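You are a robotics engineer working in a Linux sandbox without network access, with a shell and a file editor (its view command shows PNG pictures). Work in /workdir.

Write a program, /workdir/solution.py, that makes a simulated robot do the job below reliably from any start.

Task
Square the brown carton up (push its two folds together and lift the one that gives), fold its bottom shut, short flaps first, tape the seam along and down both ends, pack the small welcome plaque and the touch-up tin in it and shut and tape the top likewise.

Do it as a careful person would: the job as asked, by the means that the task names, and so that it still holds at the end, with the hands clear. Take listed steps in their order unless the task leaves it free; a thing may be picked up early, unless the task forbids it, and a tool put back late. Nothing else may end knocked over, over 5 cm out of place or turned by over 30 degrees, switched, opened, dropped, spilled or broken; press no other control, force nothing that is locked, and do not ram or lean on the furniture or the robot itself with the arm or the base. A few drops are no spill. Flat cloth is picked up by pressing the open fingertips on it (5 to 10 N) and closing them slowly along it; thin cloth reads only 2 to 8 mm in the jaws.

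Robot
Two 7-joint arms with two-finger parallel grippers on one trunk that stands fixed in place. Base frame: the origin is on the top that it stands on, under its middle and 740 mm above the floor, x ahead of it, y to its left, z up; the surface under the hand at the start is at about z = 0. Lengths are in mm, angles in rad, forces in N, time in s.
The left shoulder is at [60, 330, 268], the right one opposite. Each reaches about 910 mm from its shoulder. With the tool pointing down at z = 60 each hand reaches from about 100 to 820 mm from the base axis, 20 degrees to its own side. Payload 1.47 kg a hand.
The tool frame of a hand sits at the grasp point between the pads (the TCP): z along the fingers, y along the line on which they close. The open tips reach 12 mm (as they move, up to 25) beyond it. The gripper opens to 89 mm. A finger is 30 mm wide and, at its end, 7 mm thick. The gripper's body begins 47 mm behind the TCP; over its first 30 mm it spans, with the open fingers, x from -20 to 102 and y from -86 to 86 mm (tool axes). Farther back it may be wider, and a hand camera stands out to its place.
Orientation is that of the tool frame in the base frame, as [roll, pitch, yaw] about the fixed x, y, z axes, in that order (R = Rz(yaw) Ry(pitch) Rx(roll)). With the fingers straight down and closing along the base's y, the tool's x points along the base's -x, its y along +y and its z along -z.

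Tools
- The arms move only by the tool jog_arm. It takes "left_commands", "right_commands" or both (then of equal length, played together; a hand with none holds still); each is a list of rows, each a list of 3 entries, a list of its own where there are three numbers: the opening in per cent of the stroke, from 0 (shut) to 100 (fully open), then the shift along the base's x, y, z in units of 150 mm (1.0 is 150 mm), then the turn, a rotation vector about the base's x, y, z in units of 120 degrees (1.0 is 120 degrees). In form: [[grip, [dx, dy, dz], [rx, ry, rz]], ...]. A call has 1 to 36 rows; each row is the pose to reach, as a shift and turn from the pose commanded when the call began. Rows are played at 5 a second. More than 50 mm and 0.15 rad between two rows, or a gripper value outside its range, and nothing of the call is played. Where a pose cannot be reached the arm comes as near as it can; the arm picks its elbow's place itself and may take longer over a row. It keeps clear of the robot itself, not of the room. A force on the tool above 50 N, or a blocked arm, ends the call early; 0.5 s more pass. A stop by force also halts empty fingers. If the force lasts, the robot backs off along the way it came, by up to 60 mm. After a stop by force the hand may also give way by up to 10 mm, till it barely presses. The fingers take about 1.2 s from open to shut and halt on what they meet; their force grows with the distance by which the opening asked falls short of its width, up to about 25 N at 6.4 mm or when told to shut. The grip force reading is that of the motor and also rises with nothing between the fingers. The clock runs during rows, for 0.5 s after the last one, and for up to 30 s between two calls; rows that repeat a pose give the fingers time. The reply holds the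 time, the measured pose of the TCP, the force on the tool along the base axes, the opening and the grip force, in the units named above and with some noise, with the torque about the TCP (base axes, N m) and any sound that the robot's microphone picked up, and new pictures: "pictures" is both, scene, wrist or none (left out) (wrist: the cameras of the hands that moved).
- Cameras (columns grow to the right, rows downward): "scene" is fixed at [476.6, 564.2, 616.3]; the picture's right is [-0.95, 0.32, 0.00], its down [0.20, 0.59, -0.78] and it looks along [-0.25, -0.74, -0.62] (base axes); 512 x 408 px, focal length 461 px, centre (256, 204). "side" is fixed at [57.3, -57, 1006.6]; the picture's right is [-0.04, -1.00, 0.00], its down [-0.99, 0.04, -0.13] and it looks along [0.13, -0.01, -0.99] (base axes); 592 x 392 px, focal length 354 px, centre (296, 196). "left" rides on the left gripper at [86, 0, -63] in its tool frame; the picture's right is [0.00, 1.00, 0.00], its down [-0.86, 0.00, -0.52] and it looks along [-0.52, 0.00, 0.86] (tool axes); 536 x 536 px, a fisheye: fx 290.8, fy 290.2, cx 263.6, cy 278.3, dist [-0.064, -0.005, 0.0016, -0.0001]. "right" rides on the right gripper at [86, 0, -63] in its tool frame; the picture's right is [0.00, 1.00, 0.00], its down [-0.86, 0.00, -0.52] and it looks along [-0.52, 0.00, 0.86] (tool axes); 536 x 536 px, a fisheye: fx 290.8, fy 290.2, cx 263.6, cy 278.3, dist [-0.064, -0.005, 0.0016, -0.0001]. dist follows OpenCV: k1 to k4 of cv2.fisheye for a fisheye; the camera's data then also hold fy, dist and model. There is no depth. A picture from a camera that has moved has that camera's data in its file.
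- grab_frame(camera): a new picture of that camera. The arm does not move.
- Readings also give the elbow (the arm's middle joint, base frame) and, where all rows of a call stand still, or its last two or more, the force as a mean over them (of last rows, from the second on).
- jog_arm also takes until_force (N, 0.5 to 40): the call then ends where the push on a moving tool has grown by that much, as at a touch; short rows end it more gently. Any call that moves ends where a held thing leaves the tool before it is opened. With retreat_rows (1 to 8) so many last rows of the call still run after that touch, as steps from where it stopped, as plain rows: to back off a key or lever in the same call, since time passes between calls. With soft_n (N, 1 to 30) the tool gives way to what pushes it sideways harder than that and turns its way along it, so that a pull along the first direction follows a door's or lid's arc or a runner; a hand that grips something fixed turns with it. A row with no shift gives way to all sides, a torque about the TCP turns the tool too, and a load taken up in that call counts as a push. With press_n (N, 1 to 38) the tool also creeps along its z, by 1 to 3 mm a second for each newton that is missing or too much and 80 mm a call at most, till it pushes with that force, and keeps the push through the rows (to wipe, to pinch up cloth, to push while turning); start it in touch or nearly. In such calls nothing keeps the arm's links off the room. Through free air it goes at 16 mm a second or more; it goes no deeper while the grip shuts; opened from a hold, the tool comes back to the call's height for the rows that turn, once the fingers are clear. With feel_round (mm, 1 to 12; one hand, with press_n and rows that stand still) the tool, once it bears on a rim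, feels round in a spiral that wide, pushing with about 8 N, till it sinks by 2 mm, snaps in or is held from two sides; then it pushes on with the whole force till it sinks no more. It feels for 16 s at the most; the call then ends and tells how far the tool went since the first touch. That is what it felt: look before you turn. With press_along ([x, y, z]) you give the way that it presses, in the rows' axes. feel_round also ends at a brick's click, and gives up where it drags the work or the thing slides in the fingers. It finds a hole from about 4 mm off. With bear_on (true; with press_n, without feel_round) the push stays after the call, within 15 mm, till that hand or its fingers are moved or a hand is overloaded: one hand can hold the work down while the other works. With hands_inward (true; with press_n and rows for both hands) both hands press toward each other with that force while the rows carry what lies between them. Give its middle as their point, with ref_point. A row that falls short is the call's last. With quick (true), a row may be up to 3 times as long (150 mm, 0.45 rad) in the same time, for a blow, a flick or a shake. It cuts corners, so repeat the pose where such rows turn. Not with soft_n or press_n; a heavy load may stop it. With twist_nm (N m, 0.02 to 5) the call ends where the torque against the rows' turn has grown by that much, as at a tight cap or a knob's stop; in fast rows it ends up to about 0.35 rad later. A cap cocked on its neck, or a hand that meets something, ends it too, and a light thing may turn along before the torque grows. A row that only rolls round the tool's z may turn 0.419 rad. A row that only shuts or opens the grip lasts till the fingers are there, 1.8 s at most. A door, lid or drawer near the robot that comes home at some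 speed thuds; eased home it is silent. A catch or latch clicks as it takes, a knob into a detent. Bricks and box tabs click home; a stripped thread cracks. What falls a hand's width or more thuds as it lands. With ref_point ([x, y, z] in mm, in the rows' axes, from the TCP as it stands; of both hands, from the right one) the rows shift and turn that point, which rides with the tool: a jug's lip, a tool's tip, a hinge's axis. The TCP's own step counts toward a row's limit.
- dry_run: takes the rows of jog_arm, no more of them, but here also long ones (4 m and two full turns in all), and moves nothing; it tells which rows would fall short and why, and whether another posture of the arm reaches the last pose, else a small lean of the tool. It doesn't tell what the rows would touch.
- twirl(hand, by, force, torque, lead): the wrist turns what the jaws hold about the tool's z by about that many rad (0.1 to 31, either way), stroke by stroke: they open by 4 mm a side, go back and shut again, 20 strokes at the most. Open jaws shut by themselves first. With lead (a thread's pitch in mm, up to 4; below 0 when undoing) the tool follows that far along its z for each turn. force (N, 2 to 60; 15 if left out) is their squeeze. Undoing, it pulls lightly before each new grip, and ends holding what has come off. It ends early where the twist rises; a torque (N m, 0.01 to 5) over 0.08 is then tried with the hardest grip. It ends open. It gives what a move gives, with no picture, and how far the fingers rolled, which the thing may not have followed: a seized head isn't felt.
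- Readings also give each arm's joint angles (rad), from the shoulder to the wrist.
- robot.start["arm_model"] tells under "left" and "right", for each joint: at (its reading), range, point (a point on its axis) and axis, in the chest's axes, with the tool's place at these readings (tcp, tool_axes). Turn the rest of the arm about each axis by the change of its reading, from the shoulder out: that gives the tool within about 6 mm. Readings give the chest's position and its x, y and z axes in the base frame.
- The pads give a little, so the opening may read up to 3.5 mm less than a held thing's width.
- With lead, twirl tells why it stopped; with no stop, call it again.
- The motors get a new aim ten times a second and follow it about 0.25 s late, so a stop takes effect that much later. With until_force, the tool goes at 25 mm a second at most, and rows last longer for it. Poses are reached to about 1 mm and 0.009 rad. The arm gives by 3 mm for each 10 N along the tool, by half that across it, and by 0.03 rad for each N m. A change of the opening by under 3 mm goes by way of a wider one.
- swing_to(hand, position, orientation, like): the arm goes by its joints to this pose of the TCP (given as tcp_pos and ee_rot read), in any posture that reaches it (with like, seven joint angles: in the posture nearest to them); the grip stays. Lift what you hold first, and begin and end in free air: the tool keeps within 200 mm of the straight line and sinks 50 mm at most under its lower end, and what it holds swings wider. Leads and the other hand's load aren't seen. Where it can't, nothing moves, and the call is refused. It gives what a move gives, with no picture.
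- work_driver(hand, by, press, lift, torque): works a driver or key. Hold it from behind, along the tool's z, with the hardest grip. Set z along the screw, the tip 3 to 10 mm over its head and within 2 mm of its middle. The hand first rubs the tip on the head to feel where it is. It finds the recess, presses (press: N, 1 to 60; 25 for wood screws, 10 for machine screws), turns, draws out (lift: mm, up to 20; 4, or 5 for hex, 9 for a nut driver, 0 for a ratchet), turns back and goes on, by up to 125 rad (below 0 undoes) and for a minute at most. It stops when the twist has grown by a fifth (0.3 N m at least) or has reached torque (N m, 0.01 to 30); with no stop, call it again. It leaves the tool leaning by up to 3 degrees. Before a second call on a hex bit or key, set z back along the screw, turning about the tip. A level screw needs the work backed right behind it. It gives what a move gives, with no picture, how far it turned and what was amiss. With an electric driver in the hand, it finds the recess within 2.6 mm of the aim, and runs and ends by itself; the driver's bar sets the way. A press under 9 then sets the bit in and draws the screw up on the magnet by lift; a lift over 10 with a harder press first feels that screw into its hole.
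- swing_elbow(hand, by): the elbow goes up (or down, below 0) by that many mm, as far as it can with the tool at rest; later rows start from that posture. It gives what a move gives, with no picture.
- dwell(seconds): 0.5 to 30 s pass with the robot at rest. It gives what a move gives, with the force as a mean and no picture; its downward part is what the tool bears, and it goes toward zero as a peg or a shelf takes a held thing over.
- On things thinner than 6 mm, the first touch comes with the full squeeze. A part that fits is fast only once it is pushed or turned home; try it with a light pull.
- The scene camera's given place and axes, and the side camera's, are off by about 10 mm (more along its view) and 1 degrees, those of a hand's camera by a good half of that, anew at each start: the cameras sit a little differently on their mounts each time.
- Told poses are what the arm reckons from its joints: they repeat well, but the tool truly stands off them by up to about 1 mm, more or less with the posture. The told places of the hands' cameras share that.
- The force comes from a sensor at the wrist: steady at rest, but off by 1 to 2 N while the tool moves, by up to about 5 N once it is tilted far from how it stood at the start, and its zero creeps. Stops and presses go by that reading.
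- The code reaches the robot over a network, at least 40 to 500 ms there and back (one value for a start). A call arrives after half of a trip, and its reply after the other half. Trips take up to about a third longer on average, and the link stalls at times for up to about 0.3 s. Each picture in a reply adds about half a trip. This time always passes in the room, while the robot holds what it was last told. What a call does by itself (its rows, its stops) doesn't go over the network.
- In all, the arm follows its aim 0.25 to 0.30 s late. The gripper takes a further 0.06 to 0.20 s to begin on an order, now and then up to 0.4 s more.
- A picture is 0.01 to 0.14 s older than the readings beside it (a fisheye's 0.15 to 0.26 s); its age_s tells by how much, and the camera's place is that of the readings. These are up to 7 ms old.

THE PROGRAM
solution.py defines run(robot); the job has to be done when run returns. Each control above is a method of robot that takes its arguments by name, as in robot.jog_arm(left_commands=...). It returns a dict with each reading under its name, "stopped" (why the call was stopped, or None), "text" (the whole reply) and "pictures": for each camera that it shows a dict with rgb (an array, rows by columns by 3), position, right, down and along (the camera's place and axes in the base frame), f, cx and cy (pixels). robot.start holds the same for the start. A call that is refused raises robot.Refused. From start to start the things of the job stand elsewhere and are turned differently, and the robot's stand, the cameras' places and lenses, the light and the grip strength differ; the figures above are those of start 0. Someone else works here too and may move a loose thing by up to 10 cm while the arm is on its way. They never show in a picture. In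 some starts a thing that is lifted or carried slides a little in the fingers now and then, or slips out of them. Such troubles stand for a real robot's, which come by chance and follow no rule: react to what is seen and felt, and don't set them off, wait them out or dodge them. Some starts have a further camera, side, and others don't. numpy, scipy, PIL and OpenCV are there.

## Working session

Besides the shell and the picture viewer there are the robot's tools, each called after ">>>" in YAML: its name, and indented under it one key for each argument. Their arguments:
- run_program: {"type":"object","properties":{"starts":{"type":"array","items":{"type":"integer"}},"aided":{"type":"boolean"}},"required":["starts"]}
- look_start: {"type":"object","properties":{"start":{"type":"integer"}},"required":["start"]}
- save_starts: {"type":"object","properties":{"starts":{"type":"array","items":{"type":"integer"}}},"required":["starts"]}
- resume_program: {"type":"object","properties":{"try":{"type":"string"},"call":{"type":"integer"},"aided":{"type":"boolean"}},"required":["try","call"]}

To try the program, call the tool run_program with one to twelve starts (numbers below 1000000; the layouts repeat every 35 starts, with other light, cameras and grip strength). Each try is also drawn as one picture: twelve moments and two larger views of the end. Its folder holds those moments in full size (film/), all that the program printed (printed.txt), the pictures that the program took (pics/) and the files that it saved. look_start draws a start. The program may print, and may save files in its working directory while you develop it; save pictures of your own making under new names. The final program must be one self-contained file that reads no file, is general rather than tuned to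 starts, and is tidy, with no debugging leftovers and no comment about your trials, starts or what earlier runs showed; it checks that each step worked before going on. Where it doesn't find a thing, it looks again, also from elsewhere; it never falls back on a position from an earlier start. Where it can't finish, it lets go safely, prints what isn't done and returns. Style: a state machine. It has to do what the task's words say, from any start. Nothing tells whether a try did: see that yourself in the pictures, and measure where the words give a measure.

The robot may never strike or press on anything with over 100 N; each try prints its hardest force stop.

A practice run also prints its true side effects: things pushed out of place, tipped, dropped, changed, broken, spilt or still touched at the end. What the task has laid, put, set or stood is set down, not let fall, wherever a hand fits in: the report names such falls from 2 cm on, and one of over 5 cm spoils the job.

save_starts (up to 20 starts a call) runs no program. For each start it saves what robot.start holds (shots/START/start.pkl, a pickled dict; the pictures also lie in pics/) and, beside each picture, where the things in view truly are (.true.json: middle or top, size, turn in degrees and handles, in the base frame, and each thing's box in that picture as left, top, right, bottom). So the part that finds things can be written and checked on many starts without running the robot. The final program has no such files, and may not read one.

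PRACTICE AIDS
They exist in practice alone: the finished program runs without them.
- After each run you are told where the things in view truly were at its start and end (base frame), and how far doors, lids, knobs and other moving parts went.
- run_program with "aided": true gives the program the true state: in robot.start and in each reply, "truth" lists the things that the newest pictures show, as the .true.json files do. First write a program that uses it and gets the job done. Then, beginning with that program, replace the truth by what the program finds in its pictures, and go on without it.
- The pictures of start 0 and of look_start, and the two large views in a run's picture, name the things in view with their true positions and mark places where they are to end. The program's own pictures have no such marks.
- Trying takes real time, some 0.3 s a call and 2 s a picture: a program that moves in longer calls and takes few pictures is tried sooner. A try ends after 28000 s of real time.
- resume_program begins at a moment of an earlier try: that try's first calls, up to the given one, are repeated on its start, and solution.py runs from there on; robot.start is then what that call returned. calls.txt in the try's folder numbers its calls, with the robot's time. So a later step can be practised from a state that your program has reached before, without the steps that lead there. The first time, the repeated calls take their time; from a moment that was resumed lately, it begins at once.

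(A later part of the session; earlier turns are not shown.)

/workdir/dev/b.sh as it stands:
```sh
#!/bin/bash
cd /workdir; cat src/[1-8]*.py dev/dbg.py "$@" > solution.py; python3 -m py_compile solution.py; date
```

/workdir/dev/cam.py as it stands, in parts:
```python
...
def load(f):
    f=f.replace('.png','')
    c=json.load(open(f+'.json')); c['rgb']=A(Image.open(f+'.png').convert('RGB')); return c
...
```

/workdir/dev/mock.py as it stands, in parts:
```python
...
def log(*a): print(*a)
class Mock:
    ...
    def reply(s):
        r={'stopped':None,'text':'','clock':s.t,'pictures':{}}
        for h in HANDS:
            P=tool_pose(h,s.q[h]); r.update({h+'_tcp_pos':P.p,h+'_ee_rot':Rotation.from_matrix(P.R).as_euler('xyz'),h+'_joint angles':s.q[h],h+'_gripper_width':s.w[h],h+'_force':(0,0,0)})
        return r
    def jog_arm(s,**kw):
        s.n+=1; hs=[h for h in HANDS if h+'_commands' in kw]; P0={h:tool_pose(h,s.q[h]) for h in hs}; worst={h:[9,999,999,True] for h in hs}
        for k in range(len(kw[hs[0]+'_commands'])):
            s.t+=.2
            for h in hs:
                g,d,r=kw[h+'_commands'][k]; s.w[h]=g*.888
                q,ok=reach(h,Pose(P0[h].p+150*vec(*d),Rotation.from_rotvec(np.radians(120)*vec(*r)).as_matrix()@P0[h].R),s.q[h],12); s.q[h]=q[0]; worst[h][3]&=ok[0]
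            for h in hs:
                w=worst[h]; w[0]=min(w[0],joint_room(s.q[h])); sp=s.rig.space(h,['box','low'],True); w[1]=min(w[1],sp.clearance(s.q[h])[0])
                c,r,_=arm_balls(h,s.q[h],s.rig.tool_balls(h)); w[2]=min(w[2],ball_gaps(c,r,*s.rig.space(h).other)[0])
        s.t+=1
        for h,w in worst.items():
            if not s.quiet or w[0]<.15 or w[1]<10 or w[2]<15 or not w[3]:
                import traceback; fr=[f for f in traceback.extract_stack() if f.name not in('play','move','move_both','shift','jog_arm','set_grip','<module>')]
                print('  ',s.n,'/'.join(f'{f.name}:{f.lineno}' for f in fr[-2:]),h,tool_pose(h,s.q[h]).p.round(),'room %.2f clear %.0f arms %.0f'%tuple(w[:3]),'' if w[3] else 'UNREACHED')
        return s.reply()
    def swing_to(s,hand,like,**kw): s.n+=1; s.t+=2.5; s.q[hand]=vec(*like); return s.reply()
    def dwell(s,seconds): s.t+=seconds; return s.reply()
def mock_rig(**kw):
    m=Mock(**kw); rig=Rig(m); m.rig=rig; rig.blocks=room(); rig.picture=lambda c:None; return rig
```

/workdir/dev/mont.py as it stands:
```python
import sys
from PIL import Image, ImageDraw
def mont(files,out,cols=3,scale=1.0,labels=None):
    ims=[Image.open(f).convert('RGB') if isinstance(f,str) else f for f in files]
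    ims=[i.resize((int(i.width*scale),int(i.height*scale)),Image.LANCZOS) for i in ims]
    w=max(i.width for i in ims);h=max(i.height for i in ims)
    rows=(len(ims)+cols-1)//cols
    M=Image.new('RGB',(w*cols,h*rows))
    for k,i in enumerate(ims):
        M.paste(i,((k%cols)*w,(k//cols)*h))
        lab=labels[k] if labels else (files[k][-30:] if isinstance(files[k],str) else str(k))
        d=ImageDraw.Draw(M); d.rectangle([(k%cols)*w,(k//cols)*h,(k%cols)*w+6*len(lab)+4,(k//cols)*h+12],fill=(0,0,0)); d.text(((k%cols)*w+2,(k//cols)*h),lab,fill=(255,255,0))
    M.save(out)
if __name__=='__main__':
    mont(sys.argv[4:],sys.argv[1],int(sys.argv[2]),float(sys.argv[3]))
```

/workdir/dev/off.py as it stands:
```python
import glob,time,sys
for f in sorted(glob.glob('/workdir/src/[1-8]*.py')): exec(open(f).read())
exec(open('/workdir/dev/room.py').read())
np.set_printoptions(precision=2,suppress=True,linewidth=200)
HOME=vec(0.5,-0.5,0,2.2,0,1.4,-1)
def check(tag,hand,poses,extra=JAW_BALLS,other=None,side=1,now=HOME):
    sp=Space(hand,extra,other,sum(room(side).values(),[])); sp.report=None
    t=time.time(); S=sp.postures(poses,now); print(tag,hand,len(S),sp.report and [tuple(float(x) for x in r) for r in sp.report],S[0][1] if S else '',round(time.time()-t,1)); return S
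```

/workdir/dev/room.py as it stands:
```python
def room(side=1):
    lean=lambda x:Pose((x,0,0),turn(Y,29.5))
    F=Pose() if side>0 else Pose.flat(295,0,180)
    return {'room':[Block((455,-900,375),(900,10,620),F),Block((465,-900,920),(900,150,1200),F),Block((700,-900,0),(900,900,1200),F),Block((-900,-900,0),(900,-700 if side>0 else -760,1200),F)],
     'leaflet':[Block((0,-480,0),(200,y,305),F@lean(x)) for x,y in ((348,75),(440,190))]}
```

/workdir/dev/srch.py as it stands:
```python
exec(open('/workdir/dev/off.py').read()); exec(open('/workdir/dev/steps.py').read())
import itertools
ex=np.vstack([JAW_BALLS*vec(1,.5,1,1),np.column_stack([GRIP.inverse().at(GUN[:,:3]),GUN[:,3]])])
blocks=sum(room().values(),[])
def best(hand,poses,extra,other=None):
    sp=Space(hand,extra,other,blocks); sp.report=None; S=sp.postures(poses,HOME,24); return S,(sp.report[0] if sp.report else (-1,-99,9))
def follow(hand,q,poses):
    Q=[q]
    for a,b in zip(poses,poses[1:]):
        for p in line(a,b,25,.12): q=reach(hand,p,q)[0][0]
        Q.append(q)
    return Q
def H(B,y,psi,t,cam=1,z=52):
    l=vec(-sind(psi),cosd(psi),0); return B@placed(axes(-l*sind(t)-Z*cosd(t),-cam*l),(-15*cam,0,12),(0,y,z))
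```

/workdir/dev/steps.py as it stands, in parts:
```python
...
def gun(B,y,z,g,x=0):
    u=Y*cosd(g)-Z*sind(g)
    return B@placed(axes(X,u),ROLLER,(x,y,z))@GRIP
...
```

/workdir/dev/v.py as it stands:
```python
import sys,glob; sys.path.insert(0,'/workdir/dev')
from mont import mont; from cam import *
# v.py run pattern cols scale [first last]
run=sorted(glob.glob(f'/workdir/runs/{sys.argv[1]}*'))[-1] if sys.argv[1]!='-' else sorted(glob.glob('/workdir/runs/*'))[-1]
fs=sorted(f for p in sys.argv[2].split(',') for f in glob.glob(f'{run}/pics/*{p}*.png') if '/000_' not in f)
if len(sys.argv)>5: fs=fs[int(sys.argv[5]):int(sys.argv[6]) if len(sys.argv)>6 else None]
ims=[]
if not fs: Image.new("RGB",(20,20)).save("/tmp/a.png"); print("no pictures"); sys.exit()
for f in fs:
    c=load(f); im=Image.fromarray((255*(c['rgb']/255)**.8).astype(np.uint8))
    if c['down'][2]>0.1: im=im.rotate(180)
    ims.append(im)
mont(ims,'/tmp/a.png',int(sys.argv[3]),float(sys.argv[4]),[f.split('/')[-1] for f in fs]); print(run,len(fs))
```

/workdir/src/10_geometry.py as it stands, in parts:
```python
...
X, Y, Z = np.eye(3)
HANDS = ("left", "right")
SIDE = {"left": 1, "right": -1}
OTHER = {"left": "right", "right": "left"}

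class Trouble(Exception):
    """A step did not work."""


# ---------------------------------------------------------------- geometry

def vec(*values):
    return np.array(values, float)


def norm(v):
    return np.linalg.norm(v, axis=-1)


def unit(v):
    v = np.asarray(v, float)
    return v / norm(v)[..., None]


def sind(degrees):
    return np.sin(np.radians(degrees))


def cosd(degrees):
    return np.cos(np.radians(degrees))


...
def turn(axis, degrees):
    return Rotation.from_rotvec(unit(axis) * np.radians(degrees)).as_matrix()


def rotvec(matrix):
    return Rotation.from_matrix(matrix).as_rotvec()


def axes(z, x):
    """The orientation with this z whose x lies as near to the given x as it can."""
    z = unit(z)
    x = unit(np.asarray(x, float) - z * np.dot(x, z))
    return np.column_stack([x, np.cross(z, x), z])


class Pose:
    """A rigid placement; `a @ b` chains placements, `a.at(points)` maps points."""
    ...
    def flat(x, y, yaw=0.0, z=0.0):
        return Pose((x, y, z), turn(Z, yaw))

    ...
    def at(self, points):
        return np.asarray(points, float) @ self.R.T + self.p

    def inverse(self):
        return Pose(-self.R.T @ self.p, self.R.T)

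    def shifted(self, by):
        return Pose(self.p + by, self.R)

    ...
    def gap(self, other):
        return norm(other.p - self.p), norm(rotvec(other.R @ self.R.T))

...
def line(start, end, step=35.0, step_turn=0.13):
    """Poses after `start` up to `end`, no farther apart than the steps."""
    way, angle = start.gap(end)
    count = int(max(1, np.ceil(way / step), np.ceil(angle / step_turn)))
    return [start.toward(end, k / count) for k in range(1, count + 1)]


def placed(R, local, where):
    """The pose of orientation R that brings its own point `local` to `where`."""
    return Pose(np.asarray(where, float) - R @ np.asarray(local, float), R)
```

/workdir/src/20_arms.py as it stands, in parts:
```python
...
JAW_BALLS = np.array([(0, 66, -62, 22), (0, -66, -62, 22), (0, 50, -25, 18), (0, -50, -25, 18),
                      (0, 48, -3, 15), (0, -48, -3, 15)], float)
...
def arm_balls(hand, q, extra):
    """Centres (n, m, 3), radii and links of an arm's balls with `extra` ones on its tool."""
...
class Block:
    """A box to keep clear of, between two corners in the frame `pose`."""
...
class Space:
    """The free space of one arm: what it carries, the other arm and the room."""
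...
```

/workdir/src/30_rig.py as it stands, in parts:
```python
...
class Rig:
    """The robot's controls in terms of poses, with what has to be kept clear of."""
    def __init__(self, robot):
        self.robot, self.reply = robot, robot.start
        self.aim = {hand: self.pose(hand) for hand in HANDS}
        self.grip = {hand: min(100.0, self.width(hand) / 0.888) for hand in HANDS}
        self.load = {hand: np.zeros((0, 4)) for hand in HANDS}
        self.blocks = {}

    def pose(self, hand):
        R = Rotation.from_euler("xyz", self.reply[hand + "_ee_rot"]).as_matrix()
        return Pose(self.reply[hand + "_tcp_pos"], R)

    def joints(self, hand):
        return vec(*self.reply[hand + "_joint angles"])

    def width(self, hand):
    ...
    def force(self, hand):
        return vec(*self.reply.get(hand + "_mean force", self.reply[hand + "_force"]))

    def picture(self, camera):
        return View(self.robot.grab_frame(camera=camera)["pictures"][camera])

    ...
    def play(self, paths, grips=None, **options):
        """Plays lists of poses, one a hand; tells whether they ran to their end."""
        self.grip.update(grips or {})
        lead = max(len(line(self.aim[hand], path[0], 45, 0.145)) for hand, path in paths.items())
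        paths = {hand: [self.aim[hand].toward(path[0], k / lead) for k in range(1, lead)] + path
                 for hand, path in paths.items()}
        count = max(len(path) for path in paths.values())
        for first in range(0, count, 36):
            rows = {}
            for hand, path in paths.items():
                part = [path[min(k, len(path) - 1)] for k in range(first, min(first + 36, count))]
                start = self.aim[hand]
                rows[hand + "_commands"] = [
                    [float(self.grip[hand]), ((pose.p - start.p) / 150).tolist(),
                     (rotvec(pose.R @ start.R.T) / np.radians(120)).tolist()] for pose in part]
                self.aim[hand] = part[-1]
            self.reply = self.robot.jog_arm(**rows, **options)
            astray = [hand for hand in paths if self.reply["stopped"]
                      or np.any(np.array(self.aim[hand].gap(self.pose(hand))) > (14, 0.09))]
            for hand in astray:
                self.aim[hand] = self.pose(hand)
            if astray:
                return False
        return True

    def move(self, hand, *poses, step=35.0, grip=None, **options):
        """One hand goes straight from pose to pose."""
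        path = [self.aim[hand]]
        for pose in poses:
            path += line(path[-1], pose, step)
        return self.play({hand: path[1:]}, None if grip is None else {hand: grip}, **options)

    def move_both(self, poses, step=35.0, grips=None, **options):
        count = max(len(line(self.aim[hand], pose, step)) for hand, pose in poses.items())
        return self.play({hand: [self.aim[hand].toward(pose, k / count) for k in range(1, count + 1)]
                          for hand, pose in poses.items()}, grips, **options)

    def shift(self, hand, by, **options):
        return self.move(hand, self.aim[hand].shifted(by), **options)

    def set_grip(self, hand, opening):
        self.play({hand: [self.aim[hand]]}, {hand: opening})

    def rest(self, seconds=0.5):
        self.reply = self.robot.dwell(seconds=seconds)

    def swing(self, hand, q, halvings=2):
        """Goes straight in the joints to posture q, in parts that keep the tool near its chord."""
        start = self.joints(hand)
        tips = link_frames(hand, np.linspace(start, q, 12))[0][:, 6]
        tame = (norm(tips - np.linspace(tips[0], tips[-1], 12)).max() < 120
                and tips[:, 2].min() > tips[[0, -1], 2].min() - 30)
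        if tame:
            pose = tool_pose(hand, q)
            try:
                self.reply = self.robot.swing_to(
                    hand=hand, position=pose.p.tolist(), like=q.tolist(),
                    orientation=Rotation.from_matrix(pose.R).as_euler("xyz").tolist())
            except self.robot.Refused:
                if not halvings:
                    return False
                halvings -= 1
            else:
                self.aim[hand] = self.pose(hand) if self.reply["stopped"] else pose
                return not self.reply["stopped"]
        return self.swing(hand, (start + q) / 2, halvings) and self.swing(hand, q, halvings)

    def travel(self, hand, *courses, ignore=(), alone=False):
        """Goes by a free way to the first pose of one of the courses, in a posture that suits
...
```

View /tmp/a.png

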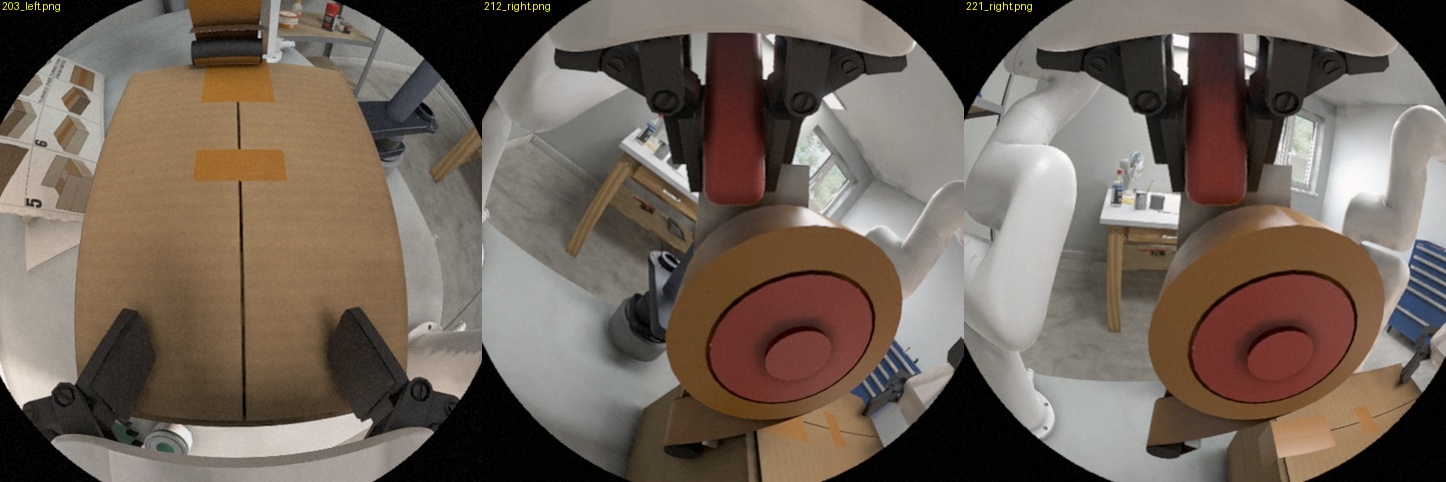

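```bash
cd /workdir && python3 - <<'E'
s=open('src/30_rig.py').read()
old=s[s.index("        for first in range(0, count, 36):"):s.index("    def move(self, hand")]
new='''        for first in range(0, count, 36):
            rows, parts = {}, {}
            for hand, path in paths.items():
                start = self.aim[hand]
                part = [path[min(k, len(path) - 1)] for k in range(first, min(first + 36, count))]
                rows[hand + "_commands"] = [
                    [float(self.grip[hand]), ((pose.p - start.p) / 150).tolist(),
                     (rotvec(pose.R @ start.R.T) / np.radians(120)).tolist()] for pose in part]
                parts[hand], self.aim[hand] = [start] + part, part[-1]
            self.note(self.robot.jog_arm(**rows, **options))
            astray = [hand for hand in paths if self.reply["stopped"]
                      or np.any(np.array(self.aim[hand].gap(self.pose(hand))) > (16, 0.12))]
            for hand in astray:
                self.aim[hand] = now = self.pose(hand)
                if "on the row's line" in self.reply["text"]:
                    way = [pose for a, b in zip(parts[hand], parts[hand][1:]) for pose in line(a, b, 0.3, 0.003)]
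                    self.aim[hand] = min(way, key=lambda pose: np.dot(pose.gap(now), (1, 20)))
            if astray:
                return False
        return True

'''
s=s.replace(old,new)
s=s.replace("        self.blocks = {}\n","""        self.blocks = {}
        self.sounds = []

    def note(self, reply):
        self.reply = reply
        for told in reply["text"].splitlines():
            if told.startswith("heard:"):
                self.sounds += [sound.strip() for sound in told[6:].split(",")]
""")
s=s.replace("self.reply = self.robot.dwell(seconds=seconds)","self.note(self.robot.dwell(seconds=seconds))")
s=s.replace("""self.reply = self.robot.swing_to(
                    hand=hand, position=pose.p.tolist(), like=q.tolist(),
                    orientation=Rotation.from_matrix(pose.R).as_euler("xyz").tolist())""","""self.note(self.robot.swing_to(
                    hand=hand, position=pose.p.tolist(), like=q.tolist(),
                    orientation=Rotation.from_matrix(pose.R).as_euler("xyz").tolist()))""")
s=s.replace("""    def set_grip(self, hand, opening):
        self.play({hand: [self.aim[hand]]}, {hand: opening})
""","""    def set_grip(self, hand, opening):
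        self.play({hand: [self.aim[hand]]}, {hand: opening})

    def set_grips(self, left, right):
        if (left, right) != (self.grip[LEFT], self.grip[RIGHT]):
            self.move_both(self.aim, grips={LEFT: left, RIGHT: right})

    def bear(self, hand, along, force, zero, farthest=14):
        \"\"\"Edges on until the hand pushes with this force; tells whether it does.\"\"\"
        gone = 0
        for _ in range(10):
            lack = force + (self.force(hand) - zero) @ along
            if abs(lack) < 0.15 * force:
                return True
            step = np.clip(lack / 3, -5, 5)
            gone += step
            if gone > farthest:
                break
            self.shift(hand, step * along, step=2.5)
        return False
""")
open('src/30_rig.py','w').write(s)
s=open('src/10_geometry.py').read()
s=s.replace('''HANDS = ("left", "right")
SIDE = {"left": 1, "right": -1}
OTHER = {"left": "right", "right": "left"}''','''HANDS = LEFT, RIGHT = "left", "right"
SIDE = {LEFT: 1, RIGHT: -1}
OTHER = {LEFT: RIGHT, RIGHT: LEFT}''')
s=s.replace('''    """A step did not work."""
''','''    """A step did not work."""


def need(condition, complaint):
    if not condition:
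        raise Trouble(complaint)
''')
open('src/10_geometry.py','w').write(s)
E
grep -n "mean" runs/034_start5/log.txt | head -2; grep -rn "mean force\|mean_force" dev/*.py | head -3 | cut -c1-120
cat > src/62_flaps.py <<'E'
# ---------------------------------------------------------------- folding the flaps
# The carton's frame: origin in its middle, y along the seam, z up.

LID = 52.5                      # height of the shut flaps over the middle
SHUT_TIPS = np.array([(x, y, 24.2) for x in (-15, 15) for y in (-6, 6)])


def carton_block(box, top=137):
    return [Block((-89, -124, -140), (89, 124, top), box)]


def from_end(hand, lean, camera=1):
    """Fingers down and leaning in from the hand's own end; camera 1: outward, -1: inward."""
    return axes((0, -SIDE[hand] * sind(lean), -cosd(lean)), camera * SIDE[hand] * Y)


def flap_axes(outward, angle):
    """Along a flap folded by this angle, and its outer normal."""
    return Z * cosd(angle) - outward * sind(angle), outward * cosd(angle) + Z * sind(angle)


def on_flap(R, hinge, outward, angle, radius):
    """The shut fingertips touching the outside of a flap."""
    along, normal = flap_axes(outward, angle)
    tip = SHUT_TIPS.mean(0)
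    stand_off = 2 - ((SHUT_TIPS - tip) @ R.T @ normal).min()
    return placed(R, tip, hinge + radius * along + stand_off * normal)


def slide_carton(rig, box, goal, top=137):
    """Takes the standing carton between the open hands, which squares it, and sets it at the goal."""
    def hands(pose, gap, lift=0):
        return {hand: pose @ placed(from_end(hand, 33), (-15, 0, 12), (0, SIDE[hand] * (124 + gap), 25 + lift))
                for hand in HANDS}

    rig.set_grips(100, 100)
    rig.blocks["carton"] = carton_block(box, top)
    course = [hands(box, 35, 70), hands(box, 25), hands(box, 0), hands(goal, 0), hands(goal, 35, 70)]
    for hand in HANDS:
        rig.travel(hand, [poses[hand] for poses in course], ignore=["carton"], alone=True)
    need(rig.move_both(hands(box, 25)) and rig.move_both(hands(box, -2.5), step=5),
         "the hands were stopped beside the carton")
    way = [hands(pose, -2.5, 2) for pose in line(box, goal, 7, 0.04)] + [hands(goal, -2.5)]
    arrived = rig.play({hand: [poses[hand] for poses in way] for hand in HANDS})
    need(arrived, "the carton was stopped on its way")
    rig.blocks["carton"] = carton_block(goal, top)
    rig.move_both(hands(goal, 25), step=8)
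    rig.move_both(hands(goal, 35, 70))


def fold_short_flaps(rig, box, deepest):
    """Folds both short flaps in at once, far past level, since they spring back."""
    def pushing(hand, angle):
        R = from_end(hand, np.interp(angle, (100, 160), (15, 0)))
        return box @ on_flap(R, vec(0, 122 * SIDE[hand], 46.5), SIDE[hand] * Y, angle, 58)

    def fold(angles, **options):
        return rig.play({hand: [pushing(hand, angle) for angle in angles] for hand in HANDS}, **options)

    rig.set_grips(0, 0)
    rig.blocks["carton"] = carton_block(box)
    for hand in HANDS:
        course = [pushing(hand, angle) for angle in (-25, 60, deepest)]
        rig.travel(hand, [course[0].shifted(50 * Z)] + course, ignore=["carton"], alone=True)
    folded = fold(range(-25, 106, 5)) and fold(range(110, deepest + 1, 4), until_force=10)
    fold(range(110, 49, -10))
    rig.move_both({hand: pushing(hand, 50).shifted(80 * Z) for hand in HANDS})
    need(folded, "a short flap met something")


def fold_long_flaps(rig, box):
    """The left hand turns the far flap in while the right one keeps the short flaps down.
    Still holding the carton by that flap, it lets the right one crease both flaps."""
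    def pinching(angle, y=103):
        along, _ = flap_axes(X, angle)
        return box @ Pose(vec(87, y, 50.5) + 64 * along, axes(-Y * cosd(20) - along * sind(20), along))

    def keeping(height):
        return box @ placed(axes(-Z, -X), (0, 0, 12), (-38, 0, height))

    def pushing(side, angle):
        R = axes((0, sind(22), -cosd(22)), -Y)
        radius = np.interp(angle, (20, 70), (66, 56))
        return box @ on_flap(R, vec(87 * side, 10, 50.5), side * X, angle, radius)

    rig.set_grips(45, 100)
    rig.blocks["carton"] = carton_block(box)
    rig.travel(LEFT, [pinching(0, 175), pinching(0), pinching(62), pinching(62, 175)],
               ignore=["carton"], alone=True)
    over_near, over_far = pushing(-1, -15).shifted(50 * Z), pushing(1, 45).shifted(40 * Z)
    rig.travel(RIGHT, [keeping(175), keeping(44), keeping(175)], ignore=["carton"], alone=True)
    need(rig.move(LEFT, pinching(0), step=15), "the hand was stopped at the long flap")
    rig.set_grip(LEFT, 0)
    need(rig.move(RIGHT, keeping(95)) and rig.move(RIGHT, keeping(43), step=8),
         "the short flaps cannot be held down")
    need(rig.move(LEFT, *[pinching(angle) for angle in range(2, 63, 3)], until_force=18), "a long flap jams")
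    rig.move(RIGHT, keeping(175))
    rig.set_grip(RIGHT, 0)
    rig.travel(RIGHT, [over_near, pushing(-1, -15), pushing(-1, 90), over_far, pushing(1, 90)], ignore=["carton"])
    rig.move(RIGHT, pushing(-1, -15))
    need(rig.move(RIGHT, *[pushing(-1, angle) for angle in range(-10, 61, 5)], until_force=18), "a long flap jams")
    rig.move(RIGHT, *[pushing(-1, angle) for angle in (68, 76, 84, 89, 93, 93, 80, 65, 50, 35)], over_far)
    rig.move(RIGHT, pushing(1, 45), pushing(1, 55), pushing(1, 61))
    rig.set_grip(LEFT, 16)
    rig.move(LEFT, pinching(62, 175), step=12)
    rig.move(RIGHT, *[pushing(1, angle) for angle in (68, 76, 84, 89, 93, 93, 80, 65, 50, 35)], over_far)
    rig.blocks["carton"] = carton_block(box, 118)


E
cat > src/64_tape.py <<'E'
# ---------------------------------------------------------------- taping
# The gun's frame: origin in its handle, x toward the roller, y toward the reel, z up as it lies.

ROLLER = vec(235, -32, 0)
ROLLER_RADIUS = 12.5
GUN_GRASP = Pose((36, 0, 2), axes((sind(48), 0, -cosd(48)), (1, 0, 1)))
GUN_BALLS = np.array([(-45, 0, 0, 18), (-10, 0, 0, 18), (55, 0, 0, 18), (112, 27, 0, 44), (146, 27, 0, 44),
                      (129, 44, 0, 44), (129, 10, 0, 44), (195, -15, 0, 32), (232, -28, 0, 30)], float)
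LEG = 62                        # how far the roller goes down each end


def held_balls(balls, grasp):
    return np.column_stack([grasp.inverse().at(balls[:, :3]), balls[:, 3]])


class Taper:
    """Runs the gun in the right hand over a carton that the left hand holds.

    A spot is (y, z, pitch): where the roller touches, and how steeply the gun stands."""

    def __init__(self, rig, box, grasp):
        self.rig, self.box, self.grasp = rig, box, grasp
        self.felt = np.zeros(3)         # where the faces are felt, against where they were thought

    def pose(self, spot, normal, gap=0.0, push=0.0):
        """What the hand must aim at, given how wrist and pads yield under the push."""
        y, z, pitch = spot
        centre = vec(0, y, z) + self.felt + (ROLLER_RADIUS + gap) * normal
        tool = placed(axes(X, Y * cosd(pitch) - Z * sind(pitch)), ROLLER, centre) @ self.grasp
        moment = np.cross(centre - tool.p, push * normal) / 1000
        return self.box @ Pose(tool.p - 0.2 * push * normal, Rotation.from_rotvec(-0.05 * moment).as_matrix() @ tool.R)

    def push(self, normal, zero):
        return (self.rig.force(RIGHT) - zero) @ self.box.R @ normal

    def settle(self, spot, normal, push, zero):
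        """Corrects the place of the face until the roller presses as it should."""
        lever = norm(np.cross(self.pose(spot, normal).R @ self.grasp.inverse().at(ROLLER), self.box.R @ normal))
        give = 0.25 + 0.05 * lever ** 2 / 1000
        for _ in range(9):
            excess = self.push(normal, zero) - push
            if -1 < excess < 2:
                return
            self.felt += np.clip(excess * give, -5, 5) * normal
            need(abs(self.felt @ normal) < 20, "the roller does not meet the carton")
            self.rig.move(RIGHT, self.pose(spot, normal, push=push), step=2)
        raise Trouble("the carton gives way under the roller")

    def roll(self, spots, normal, push):
        """Sets the roller, which hovers over the first spot, on a face and rolls it along."""
        zero = self.rig.force(RIGHT)
        if self.rig.move(RIGHT, self.pose(spots[0], normal, -16), step=2.5, until_force=3.5):
            raise Trouble("the roller does not meet the carton")
        self.felt += normal * ((self.rig.aim[RIGHT].p - self.pose(spots[0], normal).p) @ self.box.R @ normal + 2)
        for start, end in zip(spots[:1] + spots, spots):
            count = int(norm(np.subtract(end, start)) / 6) + 2
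            way = [self.pose(spot, normal, push=push) for spot in np.linspace(start, end, count)]
            need(self.rig.play({RIGHT: way}), "the gun was stopped")
            self.settle(end, normal, push, zero)

    def round_edge(self, y, normals, pitches, onto):
        """Lifts the roller just off the carton and takes it round the top edge at y."""
        way = [self.pose((y, LID, np.interp(share, (0, 1), pitches)), unit(normals[0] * (1 - share) + normals[1] * share), 5)
               for share in np.linspace(0, 1, 5)]
        need(self.rig.move(RIGHT, *way, self.pose(onto, normals[1], 6), step=8), "the gun was stopped")

    def hold(self, pose, force):
        self.rig.travel(LEFT, [pose.shifted(90 * Z), pose], ignore=["carton"])
        zero = self.rig.force(LEFT)
        self.rig.move(LEFT, pose.shifted(55 * Z))
        self.rig.move(LEFT, pose.shifted(-2 * Z), step=6)
        need(self.rig.bear(LEFT, -Z, force, zero) and abs(self.rig.pose(LEFT).p[2] - pose.p[2]) < 5,
             "the flaps do not lie level under the hand")

    def tack(self):
        """Holds both long flaps down and joins them with a short length of tape."""
        rig, spots = self.rig, [(-12, LID, 56), (-70, LID, 56)]
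        rig.set_grip(LEFT, 100)
        self.hold(self.box @ placed(from_end(LEFT, 40, -1), (-15, 0, 12), (0, 88, LID)), 18)
        away = self.pose((-130, LID, 60), Z, 95)
        rig.travel(RIGHT, [self.pose(spots[0], Z, 85)] + [self.pose(spot, Z) for spot in spots] + [away],
                   ignore=["carton"])
        rig.move(RIGHT, self.pose(spots[0], Z, 14), step=20)
        rig.sounds.clear()
        self.roll(spots, Z, 9)
        rig.move(RIGHT, self.pose(spots[1], Z, 20), away, step=15)
        rig.shift(LEFT, 90 * Z, step=10)
        need("rip" in rig.sounds, "no tape came off the gun")

    def strip(self):
        """One length of tape up the left end, along the seam and down the right end."""
        rig = self.rig
        up = [(124, LID - LEG, 99), (124, LID - 30, 99), (124, LID - 3, 99)]
        along = [(116, LID, 92), (60, LID, 78), (-20, LID, 64), (-121, LID, 52)]
        down = [(-124, LID - 9, 42), (-124, LID - 35, 42), (-124, LID - LEG, 42)]
        cut = (-124, LID - LEG, 60)
        away = self.pose((-124, LID + 30, 70), -Y, 75)
        rig.blocks["carton"] = carton_block(self.box, 60)
        rig.set_grip(LEFT, 20)
        corner = axes((0.24, -0.44, -0.87), (-0.48, 0.88, 0))
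        self.hold(self.box @ placed(corner, (15, 0, 24.8), (-66, 84, LID)), 28)
        course = [self.pose(spot, normal) for spots, normal in ((up, Y), (along, Z), (down, -Y)) for spot in spots]
        rig.travel(RIGHT, [self.pose((124, LID + 40, 99), Y, 25), self.pose(up[0], Y, 25)] + course + [away],
                   ignore=["carton"])
        rig.move(RIGHT, self.pose(up[0], Y, 25), self.pose(up[0], Y, 12), step=20)
        rig.sounds.clear()
        self.roll(up, Y, 6.5)
        self.round_edge(124, (Y, Z), (99, 92), along[0])
        self.roll(along, Z, 10)
        self.round_edge(-124, (Z, -Y), (52, 42), down[0])
        self.roll(down, -Y, 6.5)
        whole = "snap" not in rig.sounds
        rig.play({RIGHT: [self.pose(spot, -Y, push=5) for spot in np.linspace(down[-1], cut, 7)]})
        rig.move(RIGHT, self.pose(cut, -Y, 25), self.pose(cut, -Y, 60), away, step=15)
        rig.shift(LEFT, 90 * Z, step=10)
        need(whole, "the tape parted early")


E
cat > dev/e3.py <<'E'
def take(rig):
    rig.set_grip(RIGHT,56); T=Pose.flat(74,-599,0,29)@GUN_GRASP
    rig.travel(RIGHT,[T.shifted(90*Z),T]); rig.move(RIGHT,T,step=20); rig.set_grip(RIGHT,0); rig.shift(RIGHT,120*Z,step=15)
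    rig.load[RIGHT]=held_balls(GUN_BALLS,GUN_GRASP)
def run(robot):
    rig=begin(robot); del rig.blocks['low']; B=true_box(rig.reply)
    log('LONG'); fold_long_flaps(rig,B); G=Pose.flat(205,-35,-2,137)
    log('SLIDE'); slide_carton(rig,true_box(rig.reply),G,118); take(rig)
    log('TACK'); t=Taper(rig,true_box(rig.reply),GUN_GRASP); t.tack(); rig.picture('left')
    log('STRIP',t.felt)
    try: t.strip()
    finally: log(t.felt); rig.picture('left'); rig.picture('right'); rig.picture('scene')
E
sed -i '/^def on_flap/,/^def lean/{s/on_flap/on_flap0/}; s/^ROLLER=.*//' dev/steps.py
cat > /tmp/t.py <<'E'
exec(open('/workdir/dev/mock.py').read()); exec(open('/workdir/dev/steps.py').read()); exec(open('/workdir/dev/e3.py').read())
Bs=[Pose.flat(246,8,0,137)]*2
true_box=lambda r:Bs.pop() if Bs else Pose.flat(205,-35,-2,137)
def begin(r): rig=mock_rig(qL=(-.5,-.5,0,2.2,0,1.4,1)); rig.blocks['low']=[]; return rig
Rig.bear=lambda *a,**k:True; Taper.settle=lambda *a:None
def roll(s,spots,n,p):
    s.rig.sounds.append('rip'); s.rig.move(RIGHT,*[s.pose(q,n,push=p/2) for q in spots],step=10)
Taper.roll=roll
run(None)
E
python3 /tmp/t.py 2>&1 | tail -20
```

```text
dev/dbg.py:33:            log(s.n,name[:5],r['clock'],*[f"{h[0].upper()}{[round(v) for v in r[h+'_tcp_pos']]} F{[round(v
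dev/lib0.py:57:    r=b.last; print(tag,r['clock'],'p',r[h+'_tcp_pos'],'F',r.get(h+'_mean force',r[h+'_force']),'T',r[h+'
dev/lib0.py:70:    r=b.last; print(tag,r['clock'],*[f"{h[0].upper()}{A(r[h+'_tcp_pos']).round()} F{A(r.get(h+'_mean forc
   28 run:8/slide_carton:47 left [211. 133. 164.] room 0.40 clear 2 arms 245 
   28 run:8/slide_carton:47 right [ 199. -203.  164.] room 0.26 clear 2 arms 245 
TACK
   42 tack:79/hold:70 left [208.  49. 263.] room 0.60 clear -15 arms 235 
   43 tack:79/hold:71 left [208.  49. 206.] room 0.45 clear -62 arms 231 
   48 run:9/tack:83 right [ 203. -132.  399.] room 0.95 clear -64 arms 13 
   49 tack:85/roll:7 right [ 201. -190.  384.] room 0.91 clear -81 arms 11 
   50 run:9/tack:86 right [ 199. -237.  485.] room 0.72 clear -70 arms 69 
   51 run:9/tack:87 left [208.  49. 296.] room 0.48 clear -62 arms 119 
STRIP [0. 0. 0.]
   55 strip:101/hold:71 left [142.  51. 216.] room 0.49 clear -4 arms 159 
[0. 0. 0.]
Traceback (most recent call last):
  File "/tmp/t.py", line 9, in <module>
    run(None)
    ~~~^^^^^^
  File "<string>", line 11, in run
  File "<string>", line 103, in strip
  File "<string>", line 148, in travel
Trouble: the right arm finds no way to [215. 189. 421.]
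```

```bash
cd /workdir && sed -i "s/\['box','low'\]/['carton','box','low']/" dev/mock.py && cat >> dev/mock.py <<'E'
_post=Space.postures
def _p(s,poses,now,seeds=40):
    s.report=None; r=_post(s,poses,now,seeds)
    if not r and LOUD:
        print('   no posture',s.hand,s.report)
        for k,p in enumerate(poses):
            s.report=None; _post(s,[p],now); a=s.report; o=s.other; s.other=None; s.report=None; _post(s,[p],now); print('     ',k,p.p.round(),a and tuple(map(float,a[0][:2])),'alone',s.report and tuple(map(float,s.report[0][:2]))); s.other=o
    return r
Space.postures=_p; LOUD=True
E
python3 /tmp/t.py 2>&1 | tail -32 | cut -c1-200
```

```text
LONG
SLIDE
TACK
   48 run:9/tack:83 right [ 203. -132.  399.] room 0.95 clear 44 arms 13 
   49 tack:85/roll:7 right [ 201. -190.  384.] room 0.91 clear 44 arms 11 
STRIP [0. 0. 0.]
   no posture right None
      0 [215. 189. 421.] None alone None
      1 [215. 189. 319.] (1.06, 44.0) alone (1.06, 68.0)
      2 [214. 164. 319.] (1.16, 26.0) alone (1.16, 49.0)
      3 [214. 164. 351.] (1.08, 14.0) alone (1.08, 48.0)
      4 [214. 164. 378.] (0.98, 11.0) alone (0.98, 47.0)
      5 [212. 120. 400.] (1.11, -7.0) alone (0.73, 37.0)
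      6 [209.  15. 403.] (1.22, -8.0) alone (1.22, 36.0)
      7 [ 204. -113.  395.] (1.02, 42.0) alone (1.02, 42.0)
      8 [ 199. -253.  379.] (0.9, 48.0) alone (0.9, 48.0)
      9 [ 198. -298.  337.] (0.81, 51.0) alone (0.81, 51.0)
      10 [ 198. -298.  311.] (0.75, 51.0) alone (0.75, 51.0)
      11 [ 198. -298.  284.] (0.69, 51.0) alone (0.69, 51.0)
      12 [ 198. -284.  417.] (0.81, 48.0) alone (0.81, 48.0)
[0. 0. 0.]
Traceback (most recent call last):
  File "/tmp/t.py", line 9, in <module>
    run(None)
    ~~~^^^^^^
  File "<string>", line 11, in run
  File "<string>", line 103, in strip
  File "<string>", line 148, in travel
Trouble: the right arm finds no way to [215. 189. 421.]
```

```bash
cd /workdir && cat > /tmp/s.py <<'E'
exec(open('/workdir/dev/srch.py').read())
GRIP=GUN_GRASP
ex=np.vstack([JAW_BALLS*vec(1,.5,1,1),held_balls(GUN_BALLS,GUN_GRASP)])
for bx,by,a in ((205,-35,2),):
  RR={}
  for zc in (137,52.5):
    B=Pose.flat(bx,by,-a,zc)
    P=[gun(B,*k) for k in ((155,-8,99),(136,-8,99),(136,60,98),(116,65,92),(88,65,85),(60,65,78),(20,65,70),(-130,65,55),(-136,20,44),(-136,-8,44),(-190,60,75))]
    S,r=best(Rr,P,ex); print(zc,r,S[0][1])
    Q=follow(Rr,S[0][1],P); c,rad,_=arm_balls(Rr,np.array(Q[1:7]),ex); other=(c.reshape(1,-1,3),np.tile(rad,6))
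    for psi,t,cam in itertools.product((25,40,55,70),(25,35,45,55),(0,90,180,270)):
        l=vec(-sind(psi),cosd(psi),0); R=axes(-l*sind(t)-Z*cosd(t),l)@turn(Z,cam)
        _,r=best(L,[B@placed(R,(0,0,24),(-66,84,LID+6))],JAW_BALLS*vec(1,.4,1,1),other); RR.setdefault((psi,t,cam),[]).append((float(r[0]),float(r[1])))
  for k,v in sorted(RR.items(),key=lambda kv:-min(min(a*120,b) for a,b in kv[1]))[:10]: print(k,v)
E
python3 /tmp/s.py
```

```text
137 (np.float64(0.67), 23, np.float64(0.2)) [ 1.29  0.65 -0.52  1.02  0.84  2.08  1.08]
52.5 (np.float64(0.54), 30, np.float64(0.15)) [ 1.28  0.63 -0.4   1.27  0.74  1.85  0.98]
(55, 45, 0) [(0.46, 27.0), (0.35, 21.0)]
(55, 35, 0) [(0.54, 20.0), (0.41, 20.0)]
(70, 35, 0) [(0.32, 17.0), (0.51, 17.0)]
(70, 35, 90) [(0.5, 15.0), (0.51, 17.0)]
(70, 45, 0) [(0.53, 12.0), (0.5, 12.0)]
(70, 55, 0) [(0.52, 11.0), (0.49, 11.0)]
(70, 55, 180) [(0.51, 11.0), (0.47, 11.0)]
(55, 45, 90) [(0.4, 10.0), (0.23, 10.0)]
(70, 45, 180) [(0.57, 10.0), (0.51, 10.0)]
(70, 45, 90) [(0.58, 9.0), (0.44, 9.0)]
```

```bash
cd /workdir && python3 - <<'E'
s=open('src/64_tape.py').read()
s=s.replace("corner = axes((0.24, -0.44, -0.87), (-0.48, 0.88, 0))","corner = turn(Z, 55) @ from_end(LEFT, 42)").replace("(-66, 84, LID)","(-71, 88, LID)")
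s=s.replace("""        rig.travel(RIGHT, [self.pose((124, LID + 40, 99), Y, 25), self.pose(up[0], Y, 25)] + course + [away],
                   ignore=["carton"])
        rig.move(RIGHT, self.pose(up[0], Y, 25), self.pose(up[0], Y, 12), step=20)
""","""        approach = [self.pose((-40, LID, 64), Z, 50), self.pose((60, LID, 75), Z, 30),
                    self.pose((150, LID, 80), Z, 20), self.pose(up[1], Y, 22), self.pose(up[0], Y, 12)]
        rig.travel(RIGHT, approach + course + [away], ignore=["carton"])
        rig.move(RIGHT, *approach[1:], step=15)
""")
s=s.replace("spots = self.rig, [(-12, LID, 56), (-70, LID, 56)]","spots = self.rig, [(-15, LID, 52), (-70, LID, 52)]")
open('src/64_tape.py','w').write(s)
E
python3 /tmp/t.py 2>&1 | tail -32 | cut -c1-200; dev/b.sh dev/room.py dev/steps.py dev/e3.py
```

```text
LONG
SLIDE
TACK
STRIP [0. 0. 0.]
[0. 0. 0.]
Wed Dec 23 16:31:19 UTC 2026
```

>>> resume_program:
  try: "023_start5"
  call: 91
  aided: true

```text
start 5: the program crashed; ended at 380 s after 81 calls; force stops 0; side effects: carton front bottom is still touched; tape gun is still touched; picture: runs/035_start5/film.png
truly, at the start (base frame, mm): brown carton middle [148.0, -137.0, 2.0], turned -90.0 degrees; small welcome plaque middle [69.0, 184.0, 10.0], turned -168.0 degrees; brown carton inside top [103.0, -137.0, 89.0], turned -90.0 degrees; touch-up tin middle [134.0, 91.0, 23.0], turned 104.0 degrees; carton leaflet middle [488.0, -222.0, 133.0], turned -90.0 degrees; brown carton back top flap middle [242.0, -307.0, 12.0], turned to 0.0 degrees (shut 90.0, open 0.0); brown carton left top flap middle [238.0, -102.0, 9.0], turned to 0.0 degrees (shut 90.0, open 0.0); brown carton front top flap middle [242.0, -137.0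, 2.0], turned to 0.0 degrees (shut 90.0, open 0.0); red tape gun middle [168.0, -582.0, 29.0], turned 0.0 degrees; brown carton back wall middle [148.0, -307.0, 12.0], turned to 178.0 degrees (shut 90.0, open 0.0); brown carton left wall middle [148.0, -102.0, 9.0], turned to 2.0 degrees (shut 90.0, open 0.0)
truly, at the end (base frame, mm): brown carton middle [85.0, -30.0, 136.0], turned -110.0 degrees; small welcome plaque middle [558.0, 256.0, 10.0], turned 180.0 degrees; brown carton inside top [167.0, -59.0, 181.0], turned -110.0 degrees; touch-up tin middle [410.0, 275.0, 23.0], turned 45.0 degrees; brown carton left bottom flap middle [194.0, 15.0, 183.0], turned to 89.9 degrees (shut 90.0, open 0.0); red tape gun middle [211.0, 152.0, 258.0], turned -92.0 degrees; brown carton front bottom flap middle [126.0, -44.0, 187.0], turned to 90.1 degrees (shut 90.0, open 0.0); brown carton left wall middle [208.0, 55.0, 136.0], turned to 89.9 degrees (shut 90.0, open 0.0); brown carton back bottom flap middle [208.0, -74.0, 187.0], turned to 90.0 degrees (shut 90.0, open 0.0); brown carton left top flap middle [208.0, 55.0, 47.0], turned to 0.0 degrees (shut 90.0, open 0.0); brown carton right bottom flap middle [140.0, -133.0, 183.0], turned to 89.9 degrees (shut 90.0, open 0.0); brown carton front top flap middle [86.0, -30.0, 43.0], turned to 0.2 degrees (shut 90.0, open 0.0); brown carton back wall middle [249.0, -89.0, 137.0], turned to 90.1 degrees (shut 90.0, open 0.0); brown carton back top flap middle [249.0, -89.0, 43.0], turned to 0.1 degrees (shut 90.0, open 0.0)
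truly, parts that move: brown carton back top flap turns from 90 (shut) to 0 (open) degrees: 0 at the start, 0 to 1.2 on the way, 0.1 at the end; brown carton left top flap turns from 90 (shut) to 0 (open) degrees: 0 at the start, 0 to 0 on the way, 0 at the end; brown carton front top flap turns from 90 (shut) to 0 (open) degrees: 0 at the start, 0 to 2.5 on the way, 0.2 at the end; brown carton back wall turns from 90 (shut) to 0 (open) degrees: 178 at the start, 90.1 to 178 on the way, 90.1 at the end; brown carton left wall turns from 90 (shut) to 0 (open) degrees: 2 at the start, 2 to 89.9 on the way, 89.9 at the end; brown carton left bottom flap turns from 90 (shut) to 0 (open) degrees: 71.7 at the start, 71.7 to 94 on the way, 89.9 at the end; brown carton right bottom flap turns from 90 (shut) to 0 (open) degrees: 78 at the start, 78 to 94.3 on the way, 89.9 at the end; brown carton front bottom flap turns from 90 (shut) to 0 (open) degrees: 0.2 at the start, 0.1 to 90.3 on the way, 90.1 at the end
Traceback (most recent call last):
  File "solution.py", line 912, in run
    try: t.strip()
         ~~~~~~~^^
  File "solution.py", line 692, in strip
    self.roll(up, Y, 6.5)
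    ~~~~~~~~~^^^^^^^^^^^^
  File "solution.py", line 643, in roll
    self.settle(end, normal, push, zero)
    ~~~~~~~~~~~^^^^^^^^^^^^^^^^^^^^^^^^^
  File "solution.py", line 629, in settle
    need(abs(self.felt @ normal) < 20, "the roller does not meet the carton")
    ~~~~^^^^^^^^^^^^^^^^^^^^^^^^^^^^^^^^^^^^^^^^^^^^^^^^^^^^^^^^^^^^^^^^^^^^^
  File "solution.py", line 18, in need
    raise Trouble(complaint)
<run_path>.Trouble: the roller does not meet the carton
```

```bash
cd /workdir && python3 dev/l.py | cut -c1-200; python3 dev/v.py - scene,right,left 4 0.7
```

```text
16:34 035_start5 calls 172
LONG
92 209.4 L[247,90,330] w40 R[247,-89,331] w89 W=88 lB=72 rB=78 K[246,8,137] p90 y-0
96 222.5 L[334,110,251] w40 
97 224.3 L[334,110,251] w4 W=88 lB=72 rB=78 K[247,8,137] p90 y-0
98 225.8 R[208,8,243] w89 W=88 lB=72 rB=78 K[247,9,137] p90 y-0
99 228.1 R[208,9,192] F[-0.1,0.3,2.2] w89 W=88 lB=94 rB=94 K[247,9,137] p90 y-1
100 233.2 L[278,111,218] F[0.2,-0.8,1.9] w4 W=88 bB=61 lB=94 rB=94 K[246,9,136] p90 y-0
101 234.8 R[208,8,324] w89 W=88 bB=61 lB=87 rB=89 K[246,8,137] p90 y-0
102 237.1 R[208,8,324] 
104 244.4 R[133,10,271] 
105 248.6 R[204,10,251] F[-2.8,-1.2,6.4] W=88 bB=62 fB=52 lB=89 rB=89 K[251,8,136] p90 y1
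106 252.3 R[297,9,300] W=89 bB=61 fB=42 lB=88 rB=89 K[247,7,137] p90 y-0
107 254.0 R[287,9,246] 
108 255.5 L[278,110,218] w14 W=89 bB=58 fB=42 lB=88 rB=89 K[247,7,136] p90 y-0
109 257.5 L[277,183,218] w14 
110 260.6 R[297,8,300] W=88 bB=42 fB=42 lB=88 rB=88 K[246,7,137] p90 y-0
SLIDE
111 263.0 L[277,183,218] w89 R[297,8,300] w89 
117 274.6 L[246,175,163] w89 R[246,-162,164] w89 
118 276.7 L[247,150,164] F[-0.3,8.2,-0.4] w89 R[246,-136,164] F[-0.3,-9.2,0.8] w89 W=90 bB=42 fB=42 lB=87 rB=87 K[246,7,137] p90 y0
119 279.6 L[210,108,164] F[0.0,7.6,-0.3] w89 R[200,-178,164] F[-0.3,-7.7,0.6] w89 W=90 bB=42 fB=42 lB=87 rB=87 K[205,-35,137] p90 y-2
120 281.3 L[211,133,164] w89 R[199,-203,164] w89 
121 282.8 L[212,143,234] w89 R[198,-213,234] w89 
122 284.6 R[198,-213,234] w50 
127 296.4 R[110,-599,30] w50 
128 298.3 R[110,-599,31] w22 
129 300.8 R[109,-599,151] F[-0.2,0.5,-4.4] w22 
TACK
130 301.9 L[211,143,234] w89 
134 309.8 L[208,50,263] w89 
135 312.7 L[209,48,211] F[-1.2,-2.2,11.6] w91 W=90 bB=83 fB=84 lB=89 rB=89 K[206,-34,137] p90 y-2
136 313.8 L[209,48,209] F[-0.9,-2.3,11.3] w91 W=90 bB=85 fB=86 lB=90 rB=90 K[205,-34,137] p90 y-2
137 314.9 L[209,48,207] F[-0.9,-2.6,12.1] w91 W=90 bB=88 fB=88 lB=90 rB=90 K[206,-34,137] p90 y-2
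138 315.9 L[209,48,205] F[-0.8,-2.5,11.4] w91 W=90 bB=90 fB=90 lB=90 rB=90 K[206,-34,137] p90 y-2
139 317.0 L[210,48,205] F[-0.9,-2.7,15.3] w92 
144 327.0 R[203,-148,392] F[-0.2,0.3,-3.5] w22 
145 329.5 R[204,-147,378] F[-0.1,0.8,-1.8] w22 W=90 bB=90 fB=90 lB=90 rB=90 K[206,-34,136] p90 y-2 !! heard: rip | stopped in row 8 (right hand): touch
146 330.8 R[204,-148,380] F[-0.1,0.5,3.9] w22 !! heard: rip
147 331.9 R[204,-148,380] F[0.1,-0.6,5.4] w22 
148 334.9 R[202,-202,379] F[-0.5,1.3,4.4] w22 !! heard: rip
149 336.0 R[202,-202,379] F[-0.6,0.8,3.9] w22 
150 337.1 R[202,-203,378] F[-0.8,0.5,6.7] w22 
151 339.8 R[201,-237,485] F[-0.1,0.6,-3.6] w22 !! heard: snap
152 342.4 L[209,48,295] w89 W=90 bB=90 fB=90 lB=90 rB=90 K[206,-34,137] p90 y-2
153 pic left 
STRIP [ 0. 0. -1.]
154 345.0 L[209,48,295] w18 
159 356.0 L[133,59,272] w18 
160 358.8 L[133,59,217] F[0.0,0.8,4.3] w18 W=90 bB=90 fB=90 lB=90 rB=90 K[206,-34,136] p90 y-2
161 360.1 L[132,59,217] F[0.4,2.8,15.9] w18 W=90 bB=90 fB=90 lB=90 rB=90 K[205,-34,136] p90 y-2
162 361.4 L[131,59,217] F[0.2,4.3,26.1] w18 
163 swing 363.7 R[204,-134,443] F[0.0,0.3,-4.0] w22 W=90 bB=90 fB=90 lB=90 rB=90 K[204,-34,136] p90 y-2
164 370.2 R[213,176,318] F[0.1,0.6,-3.9] w22 
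165 372.9 R[214,161,318] F[0.2,0.9,-4.1] w22 W=90 bB=90 fB=90 lB=90 rB=90 K[204,-36,136] p90 y-2 !! stopped in row 9 (right hand): touch
166 374.1 R[214,162,318] F[0.1,2.1,-3.8] w22 W=90 bB=90 fB=90 lB=90 rB=90 K[188,-48,136] p90 y-10
167 375.6 R[213,158,318] F[0.5,2.8,-4.2] w22 W=90 bB=90 fB=90 lB=90 rB=90 K[183,-52,136] p90 y-13
168 377.1 R[213,153,318] F[0.7,3.0,-3.7] w22 W=90 bB=90 fB=90 lB=90 rB=90 K[176,-55,136] p90 y-16
169 378.6 R[213,148,318] F[0.4,2.7,-4.1] w22 W=90 bB=90 fB=90 lB=90 rB=90 K[167,-60,136] p90 y-20
[ 0. -21.17 -1. ]
170 pic left 
171 pic right 
172 pic scene 
/workdir/runs/035_start5 4
```

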